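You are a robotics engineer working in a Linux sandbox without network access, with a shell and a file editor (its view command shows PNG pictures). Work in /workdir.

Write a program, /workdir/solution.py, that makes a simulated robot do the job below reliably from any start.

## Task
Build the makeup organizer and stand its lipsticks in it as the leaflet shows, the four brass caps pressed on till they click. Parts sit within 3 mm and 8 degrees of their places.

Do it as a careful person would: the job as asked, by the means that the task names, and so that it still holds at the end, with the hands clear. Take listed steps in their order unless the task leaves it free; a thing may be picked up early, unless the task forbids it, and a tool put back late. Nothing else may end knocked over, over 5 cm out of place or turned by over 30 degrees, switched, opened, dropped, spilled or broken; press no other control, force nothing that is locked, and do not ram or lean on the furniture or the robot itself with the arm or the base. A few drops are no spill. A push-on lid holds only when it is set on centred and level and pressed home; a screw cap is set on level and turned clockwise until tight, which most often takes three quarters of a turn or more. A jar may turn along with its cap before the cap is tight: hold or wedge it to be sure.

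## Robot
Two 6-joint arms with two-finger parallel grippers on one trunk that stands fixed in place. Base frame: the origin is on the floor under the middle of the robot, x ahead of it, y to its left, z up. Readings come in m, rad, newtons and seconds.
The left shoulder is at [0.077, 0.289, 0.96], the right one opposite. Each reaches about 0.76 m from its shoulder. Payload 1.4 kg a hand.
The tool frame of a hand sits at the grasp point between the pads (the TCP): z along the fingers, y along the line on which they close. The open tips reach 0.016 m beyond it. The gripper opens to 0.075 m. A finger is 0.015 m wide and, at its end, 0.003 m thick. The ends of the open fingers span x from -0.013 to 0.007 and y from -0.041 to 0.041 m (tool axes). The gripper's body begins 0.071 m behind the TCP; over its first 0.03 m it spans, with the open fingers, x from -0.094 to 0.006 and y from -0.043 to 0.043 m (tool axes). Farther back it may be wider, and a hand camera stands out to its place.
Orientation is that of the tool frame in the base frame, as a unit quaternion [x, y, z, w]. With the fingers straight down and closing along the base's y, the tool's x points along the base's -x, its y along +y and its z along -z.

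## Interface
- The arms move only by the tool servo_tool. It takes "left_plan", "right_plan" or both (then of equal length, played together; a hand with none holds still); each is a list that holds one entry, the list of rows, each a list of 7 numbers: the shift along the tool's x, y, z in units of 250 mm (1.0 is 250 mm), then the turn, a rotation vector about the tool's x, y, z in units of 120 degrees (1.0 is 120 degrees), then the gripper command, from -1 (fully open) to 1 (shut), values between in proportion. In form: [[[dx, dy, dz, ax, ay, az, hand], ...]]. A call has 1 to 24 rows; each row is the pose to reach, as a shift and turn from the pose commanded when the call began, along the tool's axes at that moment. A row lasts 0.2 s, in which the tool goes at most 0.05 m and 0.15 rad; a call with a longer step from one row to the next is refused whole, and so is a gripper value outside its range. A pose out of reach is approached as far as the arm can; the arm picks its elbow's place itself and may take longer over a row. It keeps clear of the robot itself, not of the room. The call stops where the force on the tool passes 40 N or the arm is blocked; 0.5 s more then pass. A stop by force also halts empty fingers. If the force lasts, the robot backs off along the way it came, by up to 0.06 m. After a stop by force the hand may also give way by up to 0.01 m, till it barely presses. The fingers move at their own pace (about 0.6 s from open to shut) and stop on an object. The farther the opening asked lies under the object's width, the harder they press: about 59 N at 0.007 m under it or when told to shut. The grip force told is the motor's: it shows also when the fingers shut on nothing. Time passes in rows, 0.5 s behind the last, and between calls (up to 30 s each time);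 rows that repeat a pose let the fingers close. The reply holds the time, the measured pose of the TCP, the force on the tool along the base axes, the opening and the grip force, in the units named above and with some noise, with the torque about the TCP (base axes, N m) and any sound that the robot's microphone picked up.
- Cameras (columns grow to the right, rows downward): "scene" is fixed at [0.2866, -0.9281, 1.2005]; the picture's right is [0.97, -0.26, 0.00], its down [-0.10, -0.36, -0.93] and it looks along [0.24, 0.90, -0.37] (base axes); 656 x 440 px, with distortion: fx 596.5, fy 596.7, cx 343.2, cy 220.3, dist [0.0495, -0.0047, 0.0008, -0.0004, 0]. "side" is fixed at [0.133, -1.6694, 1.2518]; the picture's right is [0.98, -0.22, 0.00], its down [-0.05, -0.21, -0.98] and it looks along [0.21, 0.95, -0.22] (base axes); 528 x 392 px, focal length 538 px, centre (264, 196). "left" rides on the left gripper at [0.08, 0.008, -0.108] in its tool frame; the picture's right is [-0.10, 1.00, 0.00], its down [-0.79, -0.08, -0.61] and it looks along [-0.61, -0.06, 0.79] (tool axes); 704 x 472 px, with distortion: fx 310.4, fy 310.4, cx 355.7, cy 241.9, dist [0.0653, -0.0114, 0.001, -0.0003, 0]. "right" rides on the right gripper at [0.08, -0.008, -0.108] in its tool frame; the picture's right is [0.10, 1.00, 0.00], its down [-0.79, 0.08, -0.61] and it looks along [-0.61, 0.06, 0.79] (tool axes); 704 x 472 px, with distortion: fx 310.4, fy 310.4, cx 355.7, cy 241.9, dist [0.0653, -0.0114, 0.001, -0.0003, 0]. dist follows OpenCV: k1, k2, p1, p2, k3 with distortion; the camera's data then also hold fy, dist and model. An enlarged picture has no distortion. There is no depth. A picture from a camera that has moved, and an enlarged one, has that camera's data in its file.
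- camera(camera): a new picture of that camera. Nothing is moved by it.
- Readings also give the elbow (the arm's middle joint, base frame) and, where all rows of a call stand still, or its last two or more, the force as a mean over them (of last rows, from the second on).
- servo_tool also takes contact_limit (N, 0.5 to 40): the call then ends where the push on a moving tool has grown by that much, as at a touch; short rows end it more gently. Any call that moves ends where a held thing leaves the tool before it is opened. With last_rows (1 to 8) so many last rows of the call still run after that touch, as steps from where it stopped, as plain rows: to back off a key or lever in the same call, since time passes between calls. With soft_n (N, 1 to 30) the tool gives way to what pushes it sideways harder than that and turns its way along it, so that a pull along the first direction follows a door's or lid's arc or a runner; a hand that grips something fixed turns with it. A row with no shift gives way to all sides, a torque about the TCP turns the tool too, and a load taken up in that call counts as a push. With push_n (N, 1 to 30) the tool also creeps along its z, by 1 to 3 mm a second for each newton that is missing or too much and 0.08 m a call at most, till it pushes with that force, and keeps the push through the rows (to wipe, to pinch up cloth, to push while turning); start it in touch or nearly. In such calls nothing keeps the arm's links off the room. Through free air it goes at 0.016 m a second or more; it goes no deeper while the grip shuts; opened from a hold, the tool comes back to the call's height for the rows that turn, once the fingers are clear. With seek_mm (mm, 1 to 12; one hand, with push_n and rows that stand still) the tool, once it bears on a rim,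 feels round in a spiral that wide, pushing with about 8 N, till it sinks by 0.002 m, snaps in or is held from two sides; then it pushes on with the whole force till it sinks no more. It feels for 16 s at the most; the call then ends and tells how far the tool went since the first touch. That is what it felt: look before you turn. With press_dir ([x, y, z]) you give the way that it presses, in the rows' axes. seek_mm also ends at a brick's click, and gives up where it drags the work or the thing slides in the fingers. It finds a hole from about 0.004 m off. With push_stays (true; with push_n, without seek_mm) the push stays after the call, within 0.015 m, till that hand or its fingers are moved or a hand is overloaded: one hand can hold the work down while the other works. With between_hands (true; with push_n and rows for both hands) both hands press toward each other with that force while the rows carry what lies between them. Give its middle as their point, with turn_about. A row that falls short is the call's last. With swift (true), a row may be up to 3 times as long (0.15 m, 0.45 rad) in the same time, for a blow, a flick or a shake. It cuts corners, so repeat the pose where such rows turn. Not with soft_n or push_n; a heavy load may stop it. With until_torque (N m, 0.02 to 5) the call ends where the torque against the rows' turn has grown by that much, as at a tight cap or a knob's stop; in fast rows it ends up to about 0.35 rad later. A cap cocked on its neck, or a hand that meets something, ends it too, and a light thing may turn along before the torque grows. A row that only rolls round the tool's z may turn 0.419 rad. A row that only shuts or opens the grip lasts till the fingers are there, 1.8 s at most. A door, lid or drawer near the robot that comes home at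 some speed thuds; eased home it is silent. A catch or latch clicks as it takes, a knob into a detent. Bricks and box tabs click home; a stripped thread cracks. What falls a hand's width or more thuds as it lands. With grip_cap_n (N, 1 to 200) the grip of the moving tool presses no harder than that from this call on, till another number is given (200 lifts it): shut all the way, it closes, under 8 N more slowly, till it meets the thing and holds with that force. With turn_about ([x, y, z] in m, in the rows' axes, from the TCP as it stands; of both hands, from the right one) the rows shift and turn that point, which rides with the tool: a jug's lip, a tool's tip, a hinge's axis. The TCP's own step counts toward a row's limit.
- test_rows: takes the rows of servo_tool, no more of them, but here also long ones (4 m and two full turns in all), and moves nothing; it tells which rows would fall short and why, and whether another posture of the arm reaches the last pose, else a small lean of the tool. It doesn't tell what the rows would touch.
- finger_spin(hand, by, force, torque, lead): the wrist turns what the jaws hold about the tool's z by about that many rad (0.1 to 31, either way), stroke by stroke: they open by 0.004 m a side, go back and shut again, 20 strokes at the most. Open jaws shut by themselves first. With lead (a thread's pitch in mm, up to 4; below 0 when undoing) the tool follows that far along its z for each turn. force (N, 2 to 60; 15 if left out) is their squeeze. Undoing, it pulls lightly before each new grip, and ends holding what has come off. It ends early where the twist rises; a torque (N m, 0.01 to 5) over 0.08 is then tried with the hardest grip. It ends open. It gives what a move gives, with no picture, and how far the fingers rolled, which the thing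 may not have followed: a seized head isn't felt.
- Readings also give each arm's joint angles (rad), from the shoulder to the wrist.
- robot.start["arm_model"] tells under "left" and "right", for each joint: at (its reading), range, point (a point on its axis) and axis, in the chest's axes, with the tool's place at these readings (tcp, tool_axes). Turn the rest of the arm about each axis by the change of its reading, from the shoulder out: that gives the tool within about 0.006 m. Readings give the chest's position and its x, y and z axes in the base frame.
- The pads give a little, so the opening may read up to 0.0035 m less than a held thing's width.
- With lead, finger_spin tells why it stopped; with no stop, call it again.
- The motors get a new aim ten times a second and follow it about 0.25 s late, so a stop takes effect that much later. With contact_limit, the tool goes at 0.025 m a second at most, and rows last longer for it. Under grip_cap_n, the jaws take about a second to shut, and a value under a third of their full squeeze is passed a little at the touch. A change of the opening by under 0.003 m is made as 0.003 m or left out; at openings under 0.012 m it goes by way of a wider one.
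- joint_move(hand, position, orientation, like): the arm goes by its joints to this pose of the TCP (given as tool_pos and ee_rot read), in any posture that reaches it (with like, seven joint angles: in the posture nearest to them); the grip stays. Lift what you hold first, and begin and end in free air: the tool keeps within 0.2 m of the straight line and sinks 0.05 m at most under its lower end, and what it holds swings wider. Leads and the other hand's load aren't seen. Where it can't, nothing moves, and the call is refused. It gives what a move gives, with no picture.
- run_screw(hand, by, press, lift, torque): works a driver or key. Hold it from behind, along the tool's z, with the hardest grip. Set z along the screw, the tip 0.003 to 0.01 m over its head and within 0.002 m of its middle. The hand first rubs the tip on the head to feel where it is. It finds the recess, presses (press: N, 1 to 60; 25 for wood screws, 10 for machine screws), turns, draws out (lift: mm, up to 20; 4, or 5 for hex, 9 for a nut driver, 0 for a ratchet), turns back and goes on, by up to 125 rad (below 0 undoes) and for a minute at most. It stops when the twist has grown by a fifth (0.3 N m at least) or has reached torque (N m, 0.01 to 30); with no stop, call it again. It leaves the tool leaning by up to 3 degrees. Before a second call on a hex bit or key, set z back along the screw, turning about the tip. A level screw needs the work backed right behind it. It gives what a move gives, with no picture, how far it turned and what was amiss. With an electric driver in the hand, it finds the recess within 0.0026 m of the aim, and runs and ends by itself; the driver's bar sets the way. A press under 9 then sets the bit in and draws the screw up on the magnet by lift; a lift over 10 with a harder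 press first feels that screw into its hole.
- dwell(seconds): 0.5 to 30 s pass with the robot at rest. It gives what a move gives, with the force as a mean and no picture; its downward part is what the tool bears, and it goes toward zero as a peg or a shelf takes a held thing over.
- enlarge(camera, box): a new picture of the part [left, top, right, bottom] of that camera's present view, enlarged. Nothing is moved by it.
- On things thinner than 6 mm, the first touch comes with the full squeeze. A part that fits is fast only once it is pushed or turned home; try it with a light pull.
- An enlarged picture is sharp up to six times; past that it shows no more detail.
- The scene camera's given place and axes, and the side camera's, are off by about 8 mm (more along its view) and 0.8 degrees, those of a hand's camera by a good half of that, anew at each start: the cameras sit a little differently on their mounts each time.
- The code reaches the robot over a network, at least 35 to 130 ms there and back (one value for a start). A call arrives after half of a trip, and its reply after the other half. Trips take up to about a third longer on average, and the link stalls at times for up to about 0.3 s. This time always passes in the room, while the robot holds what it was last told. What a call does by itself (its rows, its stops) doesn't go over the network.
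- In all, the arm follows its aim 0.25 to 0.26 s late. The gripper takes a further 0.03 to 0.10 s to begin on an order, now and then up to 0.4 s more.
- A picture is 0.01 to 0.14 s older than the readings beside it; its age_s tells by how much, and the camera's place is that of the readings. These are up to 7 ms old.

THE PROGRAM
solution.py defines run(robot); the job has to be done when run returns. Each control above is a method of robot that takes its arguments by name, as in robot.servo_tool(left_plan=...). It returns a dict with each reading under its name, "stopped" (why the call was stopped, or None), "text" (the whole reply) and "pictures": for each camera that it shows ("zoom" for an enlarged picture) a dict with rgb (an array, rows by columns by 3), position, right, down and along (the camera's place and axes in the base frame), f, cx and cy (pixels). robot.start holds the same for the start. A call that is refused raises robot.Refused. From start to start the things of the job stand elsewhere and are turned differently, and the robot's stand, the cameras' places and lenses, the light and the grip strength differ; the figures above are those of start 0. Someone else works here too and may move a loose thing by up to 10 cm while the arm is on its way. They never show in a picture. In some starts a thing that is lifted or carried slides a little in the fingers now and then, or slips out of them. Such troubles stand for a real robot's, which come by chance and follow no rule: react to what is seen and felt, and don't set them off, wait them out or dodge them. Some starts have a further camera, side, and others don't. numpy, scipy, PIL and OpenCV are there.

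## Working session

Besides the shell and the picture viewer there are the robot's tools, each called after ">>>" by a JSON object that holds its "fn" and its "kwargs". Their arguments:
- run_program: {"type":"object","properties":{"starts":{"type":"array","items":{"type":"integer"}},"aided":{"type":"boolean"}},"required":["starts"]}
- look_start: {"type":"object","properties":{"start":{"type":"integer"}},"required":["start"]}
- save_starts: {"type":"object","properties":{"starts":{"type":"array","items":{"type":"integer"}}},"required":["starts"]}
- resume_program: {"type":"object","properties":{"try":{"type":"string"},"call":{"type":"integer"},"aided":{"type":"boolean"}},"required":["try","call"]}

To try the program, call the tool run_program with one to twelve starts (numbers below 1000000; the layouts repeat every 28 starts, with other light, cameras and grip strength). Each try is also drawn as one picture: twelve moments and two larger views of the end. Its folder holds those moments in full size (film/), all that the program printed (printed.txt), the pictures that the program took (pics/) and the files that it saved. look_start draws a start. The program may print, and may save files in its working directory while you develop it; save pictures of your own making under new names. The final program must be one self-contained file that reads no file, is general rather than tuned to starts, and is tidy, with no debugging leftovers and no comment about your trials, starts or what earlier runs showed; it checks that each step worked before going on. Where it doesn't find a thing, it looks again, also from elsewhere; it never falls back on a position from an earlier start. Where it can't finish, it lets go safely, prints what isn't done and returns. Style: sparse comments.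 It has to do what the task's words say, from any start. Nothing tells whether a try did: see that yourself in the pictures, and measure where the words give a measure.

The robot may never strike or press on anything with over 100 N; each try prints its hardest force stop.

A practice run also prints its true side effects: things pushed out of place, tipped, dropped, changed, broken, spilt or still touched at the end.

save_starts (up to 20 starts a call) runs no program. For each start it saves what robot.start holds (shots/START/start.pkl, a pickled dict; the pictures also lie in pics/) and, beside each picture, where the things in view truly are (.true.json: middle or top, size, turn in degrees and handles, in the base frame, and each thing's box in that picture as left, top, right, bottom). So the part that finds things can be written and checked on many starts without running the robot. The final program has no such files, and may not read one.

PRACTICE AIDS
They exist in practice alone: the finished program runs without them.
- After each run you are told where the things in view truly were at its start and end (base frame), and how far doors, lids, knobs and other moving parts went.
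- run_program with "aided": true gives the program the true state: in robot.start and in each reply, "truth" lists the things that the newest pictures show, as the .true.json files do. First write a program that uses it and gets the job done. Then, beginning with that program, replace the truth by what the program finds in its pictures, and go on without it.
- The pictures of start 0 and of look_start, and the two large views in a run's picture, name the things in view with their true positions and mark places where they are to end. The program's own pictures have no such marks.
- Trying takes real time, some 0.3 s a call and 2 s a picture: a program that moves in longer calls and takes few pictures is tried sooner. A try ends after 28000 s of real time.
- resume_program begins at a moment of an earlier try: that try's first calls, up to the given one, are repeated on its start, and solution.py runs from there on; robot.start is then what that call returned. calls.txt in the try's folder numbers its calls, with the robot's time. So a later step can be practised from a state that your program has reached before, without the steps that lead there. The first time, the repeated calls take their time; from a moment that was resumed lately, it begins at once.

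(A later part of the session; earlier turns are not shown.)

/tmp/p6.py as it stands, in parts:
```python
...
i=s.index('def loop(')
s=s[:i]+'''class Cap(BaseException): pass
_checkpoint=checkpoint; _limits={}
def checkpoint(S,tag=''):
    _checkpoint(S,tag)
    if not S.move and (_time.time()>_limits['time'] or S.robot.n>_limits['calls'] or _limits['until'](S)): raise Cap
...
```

```bash
cd /workdir; cat dev/src/b_shapes.py | sed -n 1,235p
```

```text
# ---------------------------------------------------------------- shapes (sizes in mm)

# Log red/green and blue/green against the table's, their spreads, and the range of log brightness.
COLOURS = {
    'table': (0, 0, .035, .035, -1.0, .5),
    'white': (.17, -.19, .045, .055, -.3, 1.5),
    'paper': (.17, -.21, .05, .07, -.1, 1.5),
    'wood': (.37, -.51, .05, .085, -1.1, .5),
    'gold': (.31, -.82, .08, .16, -1.0, .7),
    'pink': (.48, -.07, .075, .045, -.7, .6),
    'green': (-.12, -.20, .04, .055, -1.4, .4),
    'red': (1.15, -.02, .22, .08, -1.2, .1),
    'purple': (.56, .37, .11, .11, -1.0, .2),
    'orange': (.72, -.55, .075, .10, -.9, .3),
    'dark': (.14, -.14, .06, .06, -3.0, -.4),
}
NAMES = list(COLOURS)


def segment(a, b, pitch):
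    n = max(2, int(np.linalg.norm(b - a) / pitch + .6))
    return a + (np.arange(n)[:, None] + .5) / n * (b - a)


class Shape:
    """Boxes, convex hulls and turned profiles, with their edges as rows: point, tangent, two normals, id, colour."""

    def __init__(self, colour, boxes=(), lathes=(), hulls=(), lines=(), bevel=.5, pitch=2.):
        self.colour, self.bevel, self.pitch, self.rows = colour, bevel * MM, pitch * MM, []
        self.boxes = np.array(boxes, float).reshape(-1, 3, 2) * MM
        self.lathes = [(T, np.array(profile, float) * MM, tint) for T, profile, tint in lathes]
        self.corners = [np.array(list(itertools.product(*b))) for b in self.boxes] + [np.array(h) * MM for h in hulls]
        faces = [np.unique(ConvexHull(c).equations.round(6), axis=0) for c in self.corners]
        most = max([len(f) for f in faces], default=1)
        self.planes = np.array([np.resize(f, (most, 4)) for f in faces]).reshape(-1, most, 4)
        for box in self.boxes:
            self.add_box(box)
        for T, profile, tint in self.lathes:
            self.add_circles(T, profile, tint)
        for a, b, n1, n2 in lines:
            a, b = np.array(a) * MM, np.array(b) * MM
            self.add(segment(a, b, self.pitch), unit(b - a), n1, n2, colour)
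        self.edges = np.vstack(self.rows or [np.zeros((0, 14))])
        cloud = [self.edges[:, :3]]
        for c, planes in list(zip(self.corners, faces))[len(self.boxes):]:
            cloud += [c] + [segment(a, b, 4 * MM) for a, b in itertools.combinations(c, 2)
                            if (abs(np.c_[[a, b], [1, 1]] @ planes.T).max(0) < 1e-5).sum() > 1]
        for T, profile, _ in self.lathes:
            ring = spin(np.arange(12) * 30 * DEG)[:, :3, 0] * profile[:, 0].max()
            cloud += [apply(T, ring + EZ * h) for h in np.arange(profile[:, 1].min(), profile[:, 1].max(), 6 * MM)]
        cloud = np.vstack(cloud)
        self.low, self.high = cloud.min(0), cloud.max(0)
        self.centre, self.radius = (self.low + self.high) / 2, np.linalg.norm(self.high - self.low) / 2
        self.hull = cloud[ConvexHull(cloud).vertices]
        cell = np.clip(self.radius / 8, 3 * MM, 9 * MM)
        self.cloud = np.vstack([self.hull[thin(len(self.hull), 40)],
                                cloud[np.unique(np.round(cloud / cell), axis=0, return_index=True)[1]]])
        inner = RANDOM.uniform(self.low, self.high, (1200, 3))
        self.inner = inner[self.distance(inner) <= 0]
        self.bulk = np.vstack(self.corners or [self.hull])

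    def add(self, P, tangent, n1, n2, colour):
        tail = [len(self.rows), NAMES.index(colour)]
        self.rows.append(np.hstack([P] + [np.broadcast_to(x, (len(P), np.shape(x)[-1])) for x in (tangent, n1, n2, tail)]))

    def add_box(self, box):
        for k, si, sj in itertools.product(range(3), (0, 1), (0, 1)):
            i, j = (k + 1) % 3, (k + 2) % 3
            ends = np.zeros((2, 3))
            ends[:, k], ends[:, i], ends[:, j] = box[k], box[i, si], box[j, sj]
            P, u, v = segment(*ends, self.pitch), np.eye(3)[i] * (2 * si - 1), np.eye(3)[j] * (2 * sj - 1)
            beside = (P[:, None] + .2 * MM * np.array([u - v, v - u, u + v]))[:, :, None]
            buried = ((beside > self.boxes[..., 0]) & (beside < self.boxes[..., 1])).all(3).any((1, 2))
            self.add(P[~buried], np.eye(3)[k], u, v, self.colour)

    def add_circles(self, T, profile, colour):
        normals, R = unit(np.diff(profile, axis=0)[:, ::-1] * [1, -1]), T[:3, :3].T
        for k, (r, h) in enumerate(profile):
            if r > 0:
                n = 20 if r < 5 * MM else 36 if r < 15 * MM else 72
                out = spin(np.arange(n) * 2 * np.pi / n)[:, :3, 0]
                n1, n2 = (out * a + EZ * b for a, b in normals[np.clip([k - 1, k], 0, len(normals) - 1)])
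                self.add(apply(T, out * r + EZ * h), np.cross(EZ, out) @ R, n1 @ R, n2 @ R, colour)

    def outline(self, eye):
        """The edges that show from the eye: point, tangent, outward normal (zero on creases), id, colour."""
        E = self.edges
        facing = np.einsum('ikj,ij->ik', E[:, 6:12].reshape(-1, 2, 3), unit(eye - E[:, :3]))
        front = facing > np.where((E[:, [7, 10]] < 0) & (facing[:, ::-1] <= 0) & (self is MIRROR), .3, 0)
        E, rim = E[front.any(1)], (front[:, :1] ^ front[:, 1:])[front.any(1)]
        both = E[:, 6:9] + E[:, 9:12]
        out = unit(np.cross(E[:, 3:6], eye - E[:, :3]))
        out *= np.sign((out * both).sum(1, keepdims=True))
        rounded = self.bevel * (np.where(rim, out, unit(both)) - both) * (E[:, 12:13] < 12 * len(self.boxes))
        rows = [np.hstack([E[:, :3] + rounded, E[:, 3:6], out * rim, E[:, 12:]])]
        for T, profile, colour in self.lathes:
            e = apply(inv(T), eye)
            for (r0, h0), (r1, h1) in zip(profile, profile[1:]):
                c = (r0 + (e[2] - h0) * (r1 - r0) / (h1 - h0)) / np.hypot(e[0], e[1]) if h1 > h0 + MM else 1
                for a in np.arctan2(e[1], e[0]) + np.arccos(c) * np.array([1, -1]) if abs(c) < 1 else ():
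                    u = np.array([np.cos(a), np.sin(a), 0])
                    A, B = apply(T, np.array([u * r0 + EZ * h0, u * r1 + EZ * h1]))
                    P = segment(A, B, 1.2 * MM)
                    tail = [*unit(B - A), *T[:3, :3] @ u, len(self.rows) + len(rows), NAMES.index(colour)]
                    rows.append(np.hstack([P, np.tile(tail, (len(P), 1))]))
        return np.vstack(rows)

    def hides(self, eye, X, grow=0.):
        """Which of the points X lie behind this shape."""
        d = X - eye
        near, far = 20 * MM * (self is PALM) / length(d), 1 - (MM + 2 * grow) / length(d)
        with np.errstate(all='ignore'):
            slope = np.tensordot(d, self.planes[..., :3], (1, 2))
            t = -(self.planes[..., :3] @ eye + self.planes[..., 3] + self.bevel * .45 + .05 * MM - grow) / slope
            enter, leave = np.where(slope < 0, t, 0).max(2), np.where(slope >= 0, t, 9).min(2)
            hit = ((enter < leave) & (enter > near[:, None]) & (enter < far[:, None])).any(1)
            for T, profile, _ in self.lathes:
                e, u = apply(inv(T), eye), d @ T[:3, :3]
                for (r0, h0), (r1, h1) in zip(profile, profile[1:]):
                    if h0 == h1:
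                        t = (h0 - e[2]) / u[:, 2]
                        r = np.hypot(e[0] + t * u[:, 0], e[1] + t * u[:, 1])
                        hit |= (t > 0) & (t < far) & (r > min(r0, r1)) & (r < max(r0, r1) - .1 * MM + grow)
                        continue
                    k = (r1 - r0) / (h1 - h0)
                    r, w = r0 + (grow - .1 * MM) * np.sign(h1 - h0) + k * (e[2] - h0), k * u[:, 2]
                    a, b, c = u[:, 0] ** 2 + u[:, 1] ** 2 - w * w, u[:, :2] @ e[:2] - r * w, e[:2] @ e[:2] - r * r
                    for t in (-b + np.sqrt(b * b - a * c) * np.array([[1], [-1]])) / a:
                        h = e[2] + t * u[:, 2]
                        hit |= (t > 0) & (t < far) & (h > min(h0, h1)) & (h < max(h0, h1))
        return hit

    def outside(self, X):
        """Distance of the points from the bounding box."""
        return length(np.maximum(abs(X - self.centre) - (self.high - self.centre), 0))

    def distance(self, X):
        d = (self.planes[..., :3] @ X.T + self.planes[..., 3:]).max(1).min(0, initial=1.)
        for T, profile, _ in self.lathes:
            P, h = apply(inv(T), X), profile[:, 1]
            radial = np.hypot(P[:, 0], P[:, 1]) - profile[:, 0].max()
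            d = np.minimum(d, np.maximum(radial, abs(P[:, 2] - (h.max() + h.min()) / 2) - np.ptp(h) / 2))
        return d

    def solids(self):
        """Corner points of each convex piece."""
        ring = spin(np.arange(12) * 30 * DEG)[:, :3, 0]
        return self.corners + [apply(T, np.vstack([ring * r + EZ * h for r, h in p])) for T, p, _ in self.lathes]


class Ball:
    """A piece of an arm."""
    centre, high, radius = np.zeros(3), np.full(3, 46 * MM), 46 * MM
    cloud = unit(np.array([p for p in itertools.product((-1, 0, 1), repeat=3) if any(p)])) * radius

    def distance(self, X):
        return length(X) - self.radius

    outside = distance

    def solids(self):
        return [self.cloud]


def slotted(x0, x1, y, floor, top, slots):
    xs = [x0] + [x + s * half for x, half in slots for s in (-1, 1)] + [x1]
    return [(a, b, -y, y, floor, top) for a, b in zip(xs[::2], xs[1::2])]


def fence(x, y, a, b, wall_x, wall_y, z0, z1):
    return [(x - a - wall_x, x + a + wall_x, y - b - wall_y, y - b, z0, z1), (x - a - wall_x, x - a, y - b, y + b, z0, z1),
            (x - a - wall_x, x + a + wall_x, y + b, y + b + wall_y, z0, z1), (x + a, x + a + wall_x, y - b, y + b, z0, z1)]


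def lipstick_shape(colour):
    return Shape(colour, lathes=[(I4, [(0, 0), (8, 0), (10, 2), (10, 23)], colour), (I4, [(10.3, 23), (10.3, 29)], 'gold'),
                                 (I4, [(10, 29), (10, 75), (9, 76), (0, 76)], colour)])


def finger_shape(side):
    """A finger about its inner face, in the tool's axes. Each section gives z, back x, front x and the two thicknesses."""
    sections = [(16, 7, -9, 3, 3), (-11, 7, -27, 6.3, 4), (-34, 7, -47, 16, 10), (-50, 7, -95, 25, 27), (-71, 7, -95, 29, 29)]
    rings = [[(x, y * side, z) for x, thick in ((back, a), (front, b)) for y in (0, thick)] for z, back, front, a, b in sections]
    return Shape('dark', hulls=[a + b for a, b in zip(rings, rings[1:])], bevel=0)


def finger_edges():
    """The outline of the open fingers as the hand's camera sees it."""
    lines = [((6.05, 39.6, 11.85), (6.2, 43.4, -10), EX, (0, 1, .3)), ((6.25, 44.8, -14.7), (6.4, 55, -39.4), EX, (0, 1, .3)),
             ((-12.9, 36.8, 8), (-27.4, 36.8, -13), -EY, (-.82, 0, .57))]
    return Shape('dark', lines=[np.array(line) * [1, side, 1] for line in lines for side in (1, -1)], bevel=0)


# A part's frame is under its middle; x runs to the right as seen from the organizer's front, y to its back.
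RODS = [(x, y) for y in (50, -50) for x in (122, -122)]
GROOVES = (100, 0, -100)
BASE = Shape('white', [(-135, 135, -65, 65, 2.7, 8), (-135, 135, -65, -55.4, 8, 14), (-135, 135, 55.4, 65, 8, 14),
                       (-104, 104, 57, 63.5, 14, 37.5)] + slotted(-135, 135, 55.4, 8, 14, [(x, 4.5) for x in GROOVES[::-1]]),
             [(mm(x, y, 0), [(2.9, 14), (2.9, 78.8), (1.7, 80), (0, 80)], 'gold') for x, y in RODS])
DECK = Shape('wood', [(-135, 135, -65, 65, 0, 8)] + fence(-42, -14, 41.9, 27.4, 4.1, 4.1, 8, 30)
             + fence(0, 46, 70.7, 2.9, 4.1, 5.2, 8, 24)
             + [(x, x + 2.8, y, y + 2.2, 8, 29.3) for x in (-83.9, -2.9) for y in (-18.1, -12.1)],
             [(mm(x, y, 0), [(3.6, 8.01), (3.6, 8)], 'wood') for x, y in RODS]
             + [(mm(58, -12, 0), [(29.4, 8), (29.4, 17.6), (25.7, 17.6), (25.7, 8)], 'wood')])
WALL = Shape('wood', [(-4, 4, -55, 55, 0, 56)], pitch=1.5)
LONG = Shape('white', [(-41.5, 41.5, -1.5, 1.5, 0, 17)] + slotted(-41.5, 41.5, 1.5, 17, 34, [(-14.4, 1.8), (14.4, 1.8)]),
             bevel=.2, pitch=1.)
SHORT = Shape('white', [(-1.5, 1.5, -27, 27, 17, 34), (-1.5, 1.5, -27, -1.8, 0, 17), (-1.5, 1.5, 1.8, 27, 0, 17)],
              bevel=.2, pitch=1.)
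MIRROR = Shape('pink', [(-70, 70, -2.5, 2.5, 0, 110)], pitch=1.5)
MIRROR.inner = MIRROR.inner[((abs(MIRROR.inner[:, 0]) > 64 * MM) | (MIRROR.inner[:, 2] > 104 * MM)) & (MIRROR.inner[:, 2] > 15 * MM)]
DRAWER = Shape('pink', [(-45, 45, -46.5, 61.7, 0, 2)] + fence(0, 7.6, 42.2, 51.3, 2.8, 2.8, 2, 47),
               [(mm(0, -46.5, 23) @ turn(EX * 90 * DEG), [(3.9, 0), (3.9, 7.5), (7.8, 7.5), (7.8, 13.5), (5.8, 15.5), (0, 15.5)],
                 'gold')], bevel=1.)
CUP = Shape('green', lathes=[(I4, [(0, 0), (25, 0), (25, 75), (22, 75), (22, 4), (0, 4)], 'green')])
CAP = Shape('gold', lathes=[(I4, [(3.2, 0), (7, 0), (7, 11), (4, 14), (0, 14)], 'gold')])
WALL_RACK = Shape('wood', [(-20, 190, -35, 35, 0, 5)]
                  + slotted(-20, 190, 35, 5, 14.3, [(0, 5), (45, 5), (90, 5), (130, 2.3), (170, 2.3)]))
MIRROR_RACK = Shape('wood', [(-20, 60, -40, 40, 0, 5)] + slotted(-20, 60, 40, 5, 14.3, [(0, 2.3), (40, 3.4)]))
LEAFLET = Shape('white', [(-200, 200, 0, 3, 0, 300)], pitch=5.)
LEAFLET.colour = 'paper'
FINGERS = {side: finger_shape(side) for side in (1, -1)}
FINGER_EDGES = finger_edges()
PALM = Shape('dark', bevel=0, hulls=[list(itertools.product(*box)) for box in (
    ((-94, 8), (-45, 45), (-84, -69)), ((-20, 8), (-42, 42), (-69, -56)), ((-78, -10), (-34, 34), (-170, -84)),
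    ((-92, -70), (-22, 22), (-108, -84)), ((-10, 80), (-14, 14), (-124, -112)))]
    + [[(x, y, z) for x, z in ((70, -115), (90, -100), (105, -120), (85, -135)) for y in (-21, 21)]])
PLATES = (WALL, LONG, SHORT, MIRROR)
LIPSTICKS = [lipstick_shape(colour) for colour in ('red', 'purple', 'orange')]
BALL = Ball()
TABLETOP = Shape('table', [(150, 1200, -1000, 1000, 700, 740)], pitch=500.)
PEDESTAL = Shape('dark', [(-100, 155, -500, 500, 700, 900), (-100, 140, -400, 400, 900, 920)], pitch=15.)
SHOULDER = Shape('dark', [(-80, 65, -60, 60, -60, 40)], pitch=15.)
```

```bash
cd /workdir; grep -B4 -m3 "inspected drawer" runs/032_start116/log.txt | cut -c1-200; cat dev/pic.py; cat dev/err.py
```

```text
   pushed [-3.18 -2.63  2.25  0.08  0.53  0.02]
   pushed [-5.53  0.52  1.58 -0.62  0.85  1.07]
  look left base 0.92/228 deck 0.74/481 drawer 0.53/81 drawer 0.65/66 wall rac 0.84/182 mirror r 0.75/67 wall 0.81/12 wall 0.90/11 wall 0.90/14 long div 0.88/75 mirror 0.63/15 cup 0.75/70 red lips 0.8
  picture 371
   inspected drawer True False [ 1.13 -1.2   3.02 -0.06  1.35 -0.02] [0.28 0.2  0.1  0.1  0.1  0.3 ]
--
   pushed [-1.54  1.9  -0.02 -0.47 -0.32  0.82]
  look left base 0.94/236 deck 0.75/484 drawer 0.46/73 drawer 0.61/69 wall rac 0.85/186 mirror r 0.78/66 wall 0.78/12 wall 0.78/11 wall 0.93/17 long div 0.86/72 mirror 0.62/19 cup 0.73/74 red lips 0.9
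   faint drawer
  picture 387
   inspected drawer True False [-0.3  -1.21 -2.39 -0.04 -0.85  0.  ] [0.29 0.21 0.1  0.1  0.1  0.31]
--
   pushed [ 2.17  0.65 -3.8  -1.17  0.48 -0.71]
  look left base 0.91/244 deck 0.75/488 drawer 0.33/80 drawer 0.59/57 wall rac 0.86/176 mirror r 0.80/72 wall 0.86/12 wall 0.91/12 wall 0.90/14 long div 0.85/64 mirror 0.69/23 cup 0.70/71 red lips 0.8
   refit drawer
  picture 398
   inspected drawer True False [-1.18 -1.21 -2.15 -0.13 -0.15  0.02] [0.35 0.23 0.14 0.14 0.14 0.36]
# pic.py run n... : raw pictures to /tmp/pN.png
import sys,pickle,cv2
f=open(f'/workdir/runs/{sys.argv[1]}/tape.pkl','rb'); i=-1; want=list(map(int,sys.argv[2:]))
while i<max(want):
    name,kw,r=pickle.load(f)
    if isinstance(r,str): continue
    i+=1
    if i in want: cv2.imwrite(f'/tmp/p{i}.png',cv2.imdecode(list(r['pictures'].values())[0]['rgb'],1)[...,::-1])
# err.py batch: estimate minus truth of each part's centre just before its first insertion attempt (base axes, mm)
import sys,glob,re,numpy as np
sys.path.insert(0,'/workdir/dev'); from moves import truths; from final import rel
np.set_printoptions(precision=1,suppress=True,linewidth=200)
H={'wall':28,'long divider':17,'short divider':17,'mirror':55,'cup':37.5,'cap':7,'lipstick':38}; KEY={'wall':'wall panel','cap':'rod cap'}
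out={}
for run in sorted(glob.glob(f'/workdir/runs/{sys.argv[1]}_start*'),key=lambda r:int(r.split('start')[1])):
    T={i:r.get('truth',[]) for i,n,k,r in truths(run.split('/')[-1])}; n=0; cur=None
    def where(n,name,near):
        b=[t for t in T.get(n,[]) if 'base' in t['name']]; c=[rel(t,b[0]) for t in T.get(n,[]) if KEY.get(name,name) in t['name']] if b else []
        return min(c,key=lambda v:np.linalg.norm(v[:len(near)]-near)) if c else None
    vec=lambda l:np.array(l.split('[')[1].split(']')[0].split(),float)
    for l in open(run+'/log.txt'):
        m=re.search(r'picture (\d+)',l)
        if m: n=int(m[1])
        m=re.match(r'plan (.*) (left|right) row \d+ tilt (\d+)',l)
        if m: cur=dict(name=m[1],tilt=int(m[3]),hand=[],drives=0) if ' seat ' in l and m[1] not in('deck','drawer') else None
        if not cur: continue
        if 'in hand' in l: cur['hand'].append(vec(l))
        if 'drive' in l: cur['drives']+=1
        if '  watch [' in l and not cur['drives']: cur['watch']=vec(l)
        if '  scene [' in l and not cur['drives']: cur['est'],cur['n']=vec(l),n
        if l.startswith('placed') and 'est' in cur:
            name=cur['name']; kind='lipstick' if 'lip' in name else name
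            b=[t for t in T[cur['n']] if 'base' in t['name']]
            c=[t for t in T[cur['n']] if KEY.get(name,name) in t['name']]
            if not b or not c: continue
            t=rel(max(c,key=lambda t:t['centre'][2]),b[0]); f=where(n,name,t[:2])
            if f is None: continue
            e=cur['est']; p=vec(l); ce=lambda e:e[:3]+np.cross(np.radians(e[3:]),[0,0,H[kind]])
            err=ce(e)-ce(p)-(t[:3]-f[:3])
            out.setdefault(kind,[]).append('%s:t%d %s%s h%s d%d'%(run.split('start')[1],cur['tilt'],err,'*' if (e==cur['watch']).all() else '',(cur['hand'][1]-cur['hand'][0])[[0,2,4]],cur['drives']))
for k,v in out.items():
    if len(sys.argv)<3 or k.split()[0] in sys.argv[2:]: print(k); print('\n'.join('  '+' | '.join(re.sub(' +',' ',x) for x in v[i:i+3]) for i in range(0,len(v),3)))
```

```bash
cd /workdir; python - <<'E'
import cv2,numpy as np
ims=[cv2.imread(f'runs/032_start116/o{n}.jpg') for n in (371,387)]
print(ims[0].shape)
cv2.imwrite('/tmp/m.png',np.vstack([cv2.resize(i[100:400,130:580],None,fx=2.4,fy=2.4,interpolation=cv2.INTER_CUBIC) for i in ims]))
E
```

```text
(472, 704, 3)
```

View /tmp/m.png

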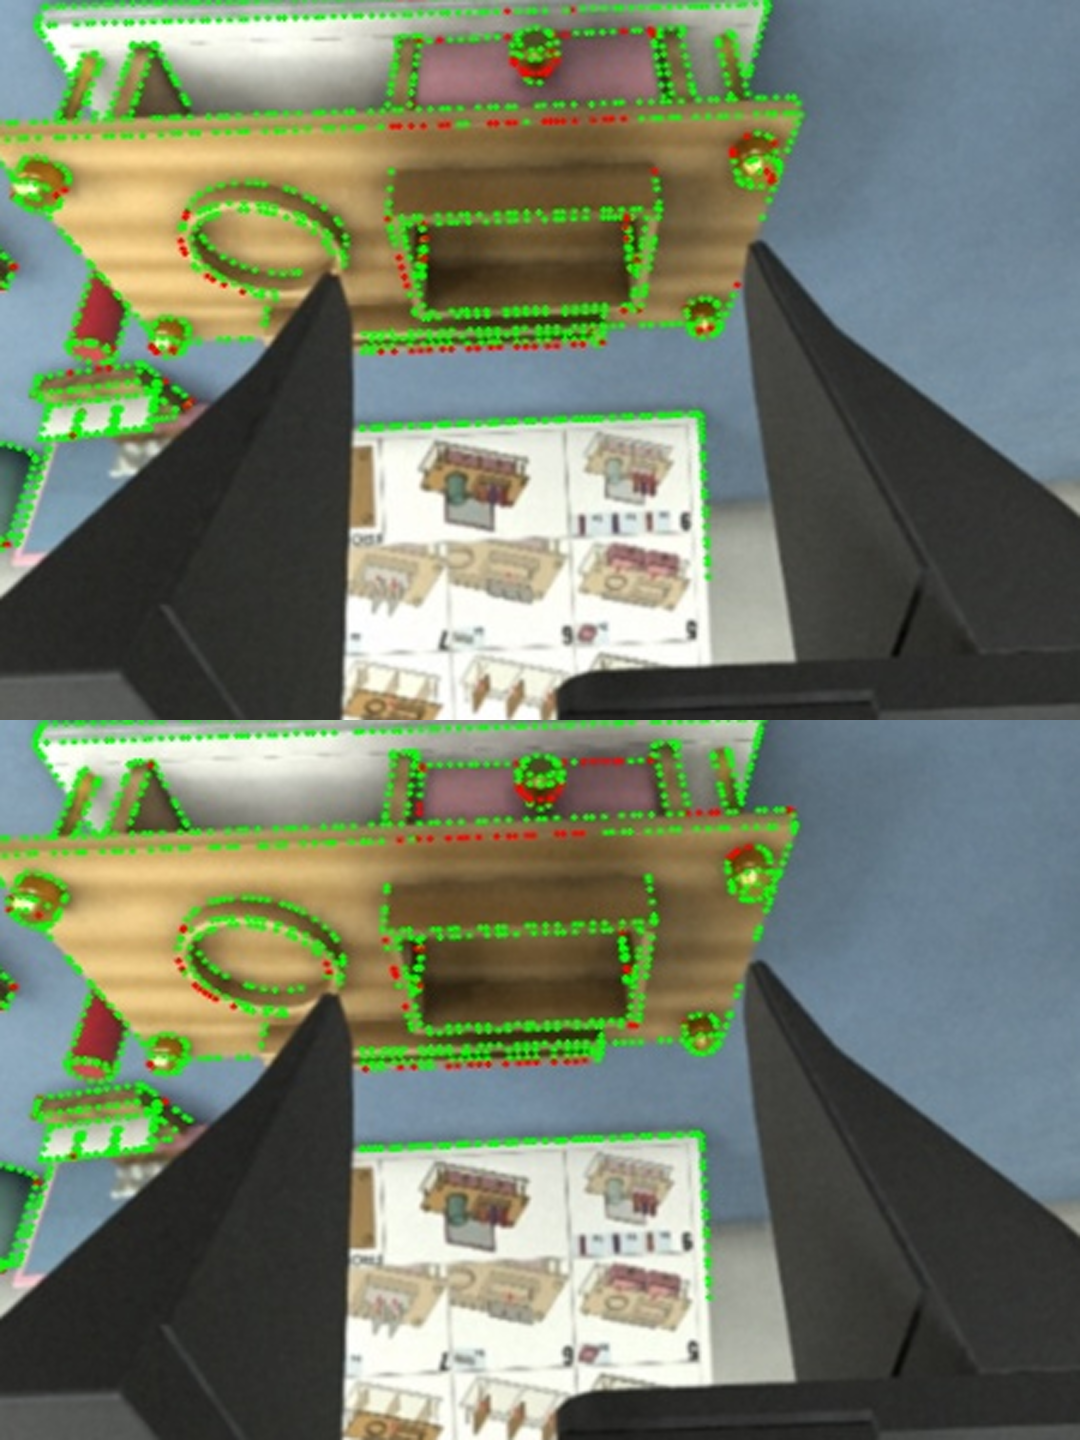

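```bash
cd /workdir; cat dev/src/c_vision.py | sed -n 1,296p
```

```text
# ---------------------------------------------------------------- pictures

class View:
    """An undistorted picture, with its colours taken relative to the table's."""

    def __init__(self, picture, camera):
        self.camera, self.f, self.c = camera, picture['f'], np.array([picture['cx'], picture['cy']]) - .5
        image = picture['rgb'].astype(np.float32)
        self.h, self.w = image.shape[:2]
        self.valid = np.ones((self.h, self.w), np.uint8)
        if 'dist' in picture:
            given, plain = (np.array([[self.f, 0, self.c[0]], [0, fy, self.c[1]], [0, 0, 1]]) for fy in (picture['fy'], self.f))
            x, y = cv2.initUndistortRectifyMap(given, np.array(picture['dist'], float), None, plain, (self.w, self.h), cv2.CV_32FC1)
            image = cv2.remap(image, x, y, cv2.INTER_CUBIC, borderMode=cv2.BORDER_REPLICATE).clip(0, 255)
            self.valid &= (x > 0) & (y > 0) & (x < self.w - 1) & (y < self.h - 1)
        self.valid = cv2.erode(self.valid, np.ones((7, 7), np.uint8), borderValue=0)
        self.image, self.maps = cv2.GaussianBlur(image, (0, 0), .7), {}

    def project(self, C):
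        return self.f * C[..., :2] / np.maximum(C[..., 2:], MM) + self.c

    def at(self, chart, u):
        """The chart's values at the pixels u; zero outside the picture."""
        x, y = np.moveaxis(np.rint(u).clip(-1, 2000).astype(int), -1, 0)
        inside = (x >= 0) & (y >= 0) & (x < self.w) & (y < self.h)
        values = chart[y * inside, x * inside]
        values[~inside] = 0
        return values

    def ground(self, u, height):
        """Where the rays of the pixels u meet a level plane."""
        T = self.camera.pose()
        rays = np.c_[(u - self.c) / self.f, np.ones(len(u))] @ T[:3, :3].T
        return T[:3, 3] + rays * ((height - T[2, 3]) / np.minimum(rays[:, 2:], -.05))

    def like(self, colour):
        if 'hue' not in self.maps:
            r, g, b = cv2.split(np.log((self.image + 8) / (self.camera.table_colour + 8)).astype(np.float32))
            self.maps['hue'] = r - g, b - g, (r + g + b) / 3
        if colour not in self.maps:
            (r, b, light), (r0, b0, sr, sb, low, high) = self.maps['hue'], COLOURS[colour]
            d = ((r - r0) / sr) ** 2 + ((b - b0) / sb) ** 2 + (np.maximum(np.maximum(low - light, light - high), 0) / .08) ** 2
            self.maps[colour] = 1 / (1 + (d / 5) ** 3)
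            if colour == 'paper':
                ink = (cv2.morphologyEx(light, cv2.MORPH_BLACKHAT, np.ones((9, 9))) > .09) * (cv2.blur(self.maps[colour], (15, 15)) > .3)
                disc = cv2.getStructuringElement(cv2.MORPH_ELLIPSE, (41, 41))
                self.maps[colour] = cv2.blur(cv2.morphologyEx(ink.astype(np.float32), cv2.MORPH_CLOSE, disc), (5, 5))
        return self.maps[colour]

    def response(self, colour, blur):
        """Blurred maps of edge direction (as doubled angle) and of the way out of a colour."""
        if 'edges' not in self.maps:
            gx, gy = (cv2.Sobel(np.log(self.image + 25), cv2.CV_32F, *d) / 8 for d in ((1, 0), (0, 1)))
            xx, xy, yy = (cv2.transform(a * b, np.ones((1, 3))) for a, b in ((gx, gx), (gx, gy), (gy, gy)))
            scale = np.clip((np.sqrt(xx + yy) - .012) / .05, 0, 1) * self.valid / (xx + yy + 1e-9) / 4
            self.maps['edges'] = [(xx - yy) * scale, 2 * xy * scale]
        if (colour, blur) not in self.maps:
            way_out = [cv2.Sobel(self.like(colour), cv2.CV_32F, *d) / -8 for d in ((1, 0), (0, 1))]
            self.maps[colour, blur] = cv2.GaussianBlur(cv2.merge(self.maps['edges'] + way_out), (0, 0), blur).astype(np.float16)
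        return self.maps[colour, blur]

    def match(self, u, normal, rim, colours, sigma):
        """Offset along the normal and weight of the likeliest edge near each pixel."""
        reach = int(3 * sigma + 2)
        offsets = np.arange(-reach - 2, reach + 3)
        line = (u[:, None] + offsets[:, None] * normal[:, None]).astype(np.float32)
        along = (normal[:, None, ::-1] * [-1.5, 1.5]).astype(np.float32)
        profile = sum(cv2.remap(self.image, line + k * along, None, cv2.INTER_LINEAR, borderMode=cv2.BORDER_REPLICATE)
                      for k in (-1, 0, 1)) / 3
        slope = np.linalg.norm(profile[:, 2:] - profile[:, :-2], axis=2)
        a, b, c = slope[:, :-2], slope[:, 1:-1], slope[:, 2:]
        peak = (b > a) & (b >= c)
        offsets = offsets[2:-2] + peak * .5 * (a - c) / np.minimum(a - 2 * b + c, -1e-6)
        strength = peak * b / (np.linalg.norm(profile[:, 2:-2], axis=2) + 40)
        weight = np.clip((strength - .02) / .06, 0, 1) * (1 + np.minimum(strength, .3)) / 1.2
        for colour in set(colours[rim]):
            own = rim & (colours == colour)
            inside = cv2.remap(self.like(NAMES[colour]), line[own], None, cv2.INTER_LINEAR)
            weight[own] *= .25 + .75 * np.maximum(inside[:, :-4], inside[:, 1:-3])
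        weight *= np.exp(-.5 * (offsets / sigma) ** 2)
        best = np.arange(len(u)), weight.argmax(1)
        return offsets[best], np.minimum(weight[best], 1)

    def cover(self, items, grow):
        """Mask of the pixels that the given shapes take up."""
        mask, back = np.zeros((self.h, self.w), np.uint8), inv(self.camera.pose())
        for shape, T in items:
            for corners in shape.solids():
                C = apply(back @ T, corners)
                if C[:, 2].min() > .01:
                    cv2.fillConvexPoly(mask, cv2.convexHull(self.project(C).astype(np.int32)), 1)
        return cv2.dilate(mask, np.ones((2 * grow + 1,) * 2, np.uint8))


# ---------------------------------------------------------------- the estimate of where everything is

class Frame:
    """A pose relative to a parent frame, with six error terms in the filter."""

    def __init__(self, belief, parent=None, T=I4, sigma=0.):
        self.belief, self.parent, self.index, self.joint = belief, parent, len(belief.T), I4
        self.dims = slice(6 * self.index, 6 * self.index + 6)
        belief.T, belief.P = np.concatenate([belief.T, [T]]), np.pad(belief.P, (0, 6))
        self.blur(sigma)

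    @property
    def local(self):
        return self.belief.T[self.index]

    def pose(self):
        return (self.parent.pose() if self.parent else I4) @ self.local @ self.joint

    def jacobian(self):
        """How the error terms move this frame, as a twist in the world."""
        J = self.parent.jacobian() if self.parent else np.zeros((6, len(self.belief.P)))
        J[:, self.dims] = adjoint(self.pose() @ inv(self.joint))
        return J

    def relative(self, other):
        """Pose in another frame (None: the world) and its Jacobian, as a twist in this frame."""
        T = self.pose()
        J = self.jacobian() - (other.jacobian() if other else 0)
        return (inv(other.pose()) if other else I4) @ T, adjoint(inv(T)) @ J

    def blur(self, sigma, axes=I4):
        """Adds doubt: mm and degrees along the given axes of this frame."""
        A = adjoint(axes) * (np.broadcast_to(sigma, 6) * np.repeat([MM, DEG], 3))
        self.belief.P[self.dims, self.dims] += A @ A.T

    def put(self, parent, T, sigma, axes=I4):
        """Forgets the past: the frame is at T in the parent."""
        self.parent, self.belief.T[self.index] = parent, T
        self.belief.P[self.dims] = self.belief.P[:, self.dims] = 0
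        self.blur(sigma, axes)

    def shift(self, T):
        """Moves the frame by T in its own axes."""
        A, P = adjoint(inv(T)), self.belief.P
        P[self.dims] = A @ P[self.dims]
        P[:, self.dims] = P[:, self.dims] @ A.T
        self.belief.T[self.index] = self.local @ T

    def attach(self, parent):
        """Changes the parent and keeps what is known of the pose."""
        T, J = self.relative(parent)
        P = self.belief.P
        P[self.dims] = J @ P
        P[:, self.dims] = P @ J.T
        self.parent, self.belief.T[self.index] = parent, T

    def spread(self, other, axes=I4):
        """Standard deviations (mm, degrees) of the pose relative to another frame."""
        J = adjoint(inv(axes)) @ self.relative(other)[1]
        return np.sqrt(np.diag(J @ self.belief.P @ J.T)) / np.repeat([MM, DEG], 3)


class Belief:
    def __init__(self):
        self.T, self.P = np.zeros((0, 4, 4)), np.zeros((0, 0))

    def save(self):
        return self.T.copy(), self.P.copy()

    def restore(self, saved):
        self.T, self.P = saved[0].copy(), saved[1].copy()

    def observe(self, H, error, sigma):
        PH = self.P @ H.T
        gain = PH @ np.linalg.inv(H @ PH + np.diag(np.square(sigma)))
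        self.T = self.T @ step((gain @ error).reshape(-1, 6))
        self.P -= gain @ PH.T
        self.P = (self.P + self.P.T) / 2


class Fit:
    """Fits the edges of some bodies to a picture and updates the belief if they match."""

    def __init__(self, view, bodies, blockers):
        self.view, self.bodies, self.blockers, self.belief = view, bodies, blockers, view.camera.belief
        self.quality, self.evidence, self.count = 0., 0., 0

    def sample(self):
        view, rows = self.view, []
        eye, back = view.camera.pose()[:3, 3], inv(view.camera.pose())
        others, balls = self.blockers()
        for k, body in enumerate(self.bodies):
            T = body.pose()
            E = body.shape.outline(apply(inv(T), eye))
            C = apply(back @ T, E[:, :3])
            u = view.project(C)
            keep = (C[:, 2] > .02) & (view.at(view.valid, u) > 0) & (np.linalg.norm(np.cross(unit(C), E[:, 3:6] @ (back @ T)[:3, :3].T), axis=1) > .25)
            cell = np.round(u[keep] / 4) @ [1, 1e3] + E[keep, 9] * 1e6
            E = E[keep][np.sort(np.unique(cell, return_index=True)[1])]
            E = E[thin(len(E), 700)]
            E = E[~body.shape.hides(apply(inv(T), eye), E[:, :3])]
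            E = E[~hidden(eye, apply(T, E[:, :3]), [o for o in others if o[0] is not body], balls)]
            rows.append(np.c_[E, np.full(len(E), k)])
        E = np.vstack(rows)
        self.E, self.owner, self.colours = E, E[:, 11].astype(int), E[:, 10].astype(int)
        self.rim, self.count = E[:, 6:9].any(1), len(E)
        self.edge = np.unique(E[:, 9] + 1000 * E[:, 11], return_inverse=True)[1]

    def linearise(self):
        """Pixels and normals of the samples, and how the bodies' twists move the pixels."""
        view, E = self.view, self.E
        X, H = zip(*(body.relative(view.camera) for body in self.bodies))
        X = np.array(X)[self.owner]
        R = X[:, :3, :3]
        C = np.einsum('nij,nj->ni', R, E[:, :3]) + X[:, :3, 3]
        D = (R[:, :2] - C[:, :2, None] / C[:, 2:, None] * R[:, 2:]) * (view.f / C[:, 2:, None])
        normal = unit(np.einsum('nij,nj->ni', D, E[:, 3:6]))[:, ::-1] * [1, -1]
        normal[np.einsum('nij,nj,ni->n', D, E[:, 6:9], normal) < 0] *= -1
        full = np.zeros((len(E), 2, len(self.bodies), 6))
        full[np.arange(len(E)), :, self.owner] = np.concatenate([D, np.cross(E[:, None, :3], D)], 2)
        self.u, self.normal, self.depth = view.project(C), normal, C[:, 2]
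        return full.reshape(len(E), 2, -1), np.vstack(H)

    def search(self, reach):
        """Draws poses from the belief, keeps the best and narrows in; gives the error terms of the winner."""
        D, H = self.linearise()
        value, vector = np.linalg.eigh(H @ self.belief.P @ H.T)
        value, vector = value[value > 1e-11], vector[:, value > 1e-11]
        pick = thin(self.count, 160)
        D, u, n = D[pick] @ (vector * np.sqrt(value)), self.u[pick], self.normal[pick]
        _, pixels, axes = np.linalg.svd(np.einsum('nik,ni->nk', D, n) / np.sqrt(len(u)), full_matrices=False)
        if pixels[0] < 1.2:
            return np.zeros(len(H.T))
        axes, pixels = axes[:8] * np.minimum(1, reach / (pixels[:8, None] + 1e-9)), np.minimum(pixels[:8], reach)
        D = D @ axes.T
        signs = np.c_[n[:, 0] ** 2 - n[:, 1] ** 2, 2 * n[:, 0] * n[:, 1], n * self.rim[pick, None]].astype(np.float32)
        best, width = np.zeros((1, len(pixels))), np.full(len(pixels), 1.3)
        for blur in [b for b in (12, 6, 3) if b < pixels[0] / 2] + [1.5]:
            Z = np.vstack([best, best[np.arange(900) % len(best)] + RANDOM.normal(size=(900, len(pixels))) * width])
            at = u + np.tensordot(Z, D, (1, 2))
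            score = 0
            for colour in set(self.colours[pick]):
                own = self.colours[pick] == colour
                score = score + np.einsum('hnk,nk->h', self.view.at(self.view.response(NAMES[colour], blur), at[:, own]), signs[own])
            score = score * 2.5 * blur / len(u) - .004 * (Z ** 2).sum(1)
            best, width = Z[np.argsort(-score)[:10]], np.minimum(.7, .8 * blur / (pixels + 1e-9))
        return self.belief.P @ H.T @ (vector / np.sqrt(value)) @ (best[0] @ axes)

    def run(self, least=.45, reach=60):
        """True if the bodies were found, False if not, None if too little of them can show."""
        belief = self.belief
        start = belief.T
        self.sample()
        if self.count < 14:
            return None
        delta = self.search(reach)
        for k, sigma in enumerate((3, 2.5, 2, 1.5, 1.2, 1, 1)):
            belief.T = start @ step(delta.reshape(-1, 6))
            if k in (0, 3):
                self.sample()
                if self.count < 14:
                    belief.T = start
                    return None
            D, H = self.linearise()
            scale = self.view.f * MM / self.depth
            offset, weight = self.view.match(self.u, self.normal, self.rim, self.colours, sigma * max(1, np.median(scale) / 5))
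            # The samples of one edge share the error of the model.
            shared = np.bincount(self.edge, weight)[self.edge] / 2 * (.25 ** 2 + (.1 * scale) ** 2)
            J = np.einsum('nik,ni->nk', D, self.normal)
            JW = J.T * (weight / (shared + .5 ** 2))
            A, PH = JW @ J, belief.P @ H.T
            gain = PH @ np.linalg.inv(np.eye(len(A)) + A @ H @ PH)
            delta = gain @ (JW @ offset + A @ H @ delta)
        sums = [np.bincount(self.owner, x, len(self.bodies)) for x in (weight * (.3 + self.rim), .3 + self.rim)]
        self.quality, self.qualities, self.amounts = sums[0].sum() / sums[1].sum(), sums[0] / (sums[1] + 1e-9), sums[1]
        self.evidence = (weight - .35).sum()
        if self.quality < least:
            belief.T = start
            return False
        belief.T = start @ step(delta.reshape(-1, 6))
        belief.P = belief.P - gain @ A @ PH.T
        belief.P = (belief.P + belief.P.T) / 2
        return True


def hidden(eye, X, others, balls):
    """Which points lie behind the other things (owner, shape, pose, margin) or the arms' balls."""
    rays, lengths = unit(X - eye), np.linalg.norm(X - eye, axis=1)

    def passes(centres, radii):
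        along = rays @ (centres - eye).T
        return (((centres - eye) ** 2).sum(1) - along ** 2 < radii ** 2) & (along > 0) & (along - radii < lengths[:, None])

    hit = passes(balls[np.linalg.norm(balls - eye, axis=1) > BALL.radius], BALL.radius).any(1)
    near = passes(np.reshape([apply(T, s.centre) for _, s, T, _ in others], (-1, 3)), np.array([s.radius + m for _, s, _, m in others]))
    for (_, shape, T, margin), maybe in zip(others, near.T):
        maybe = maybe & ~hit
        if maybe.any():
            hit[maybe] = shape.hides(apply(inv(T), eye), apply(inv(T), X[maybe]), margin)
    return hit
```

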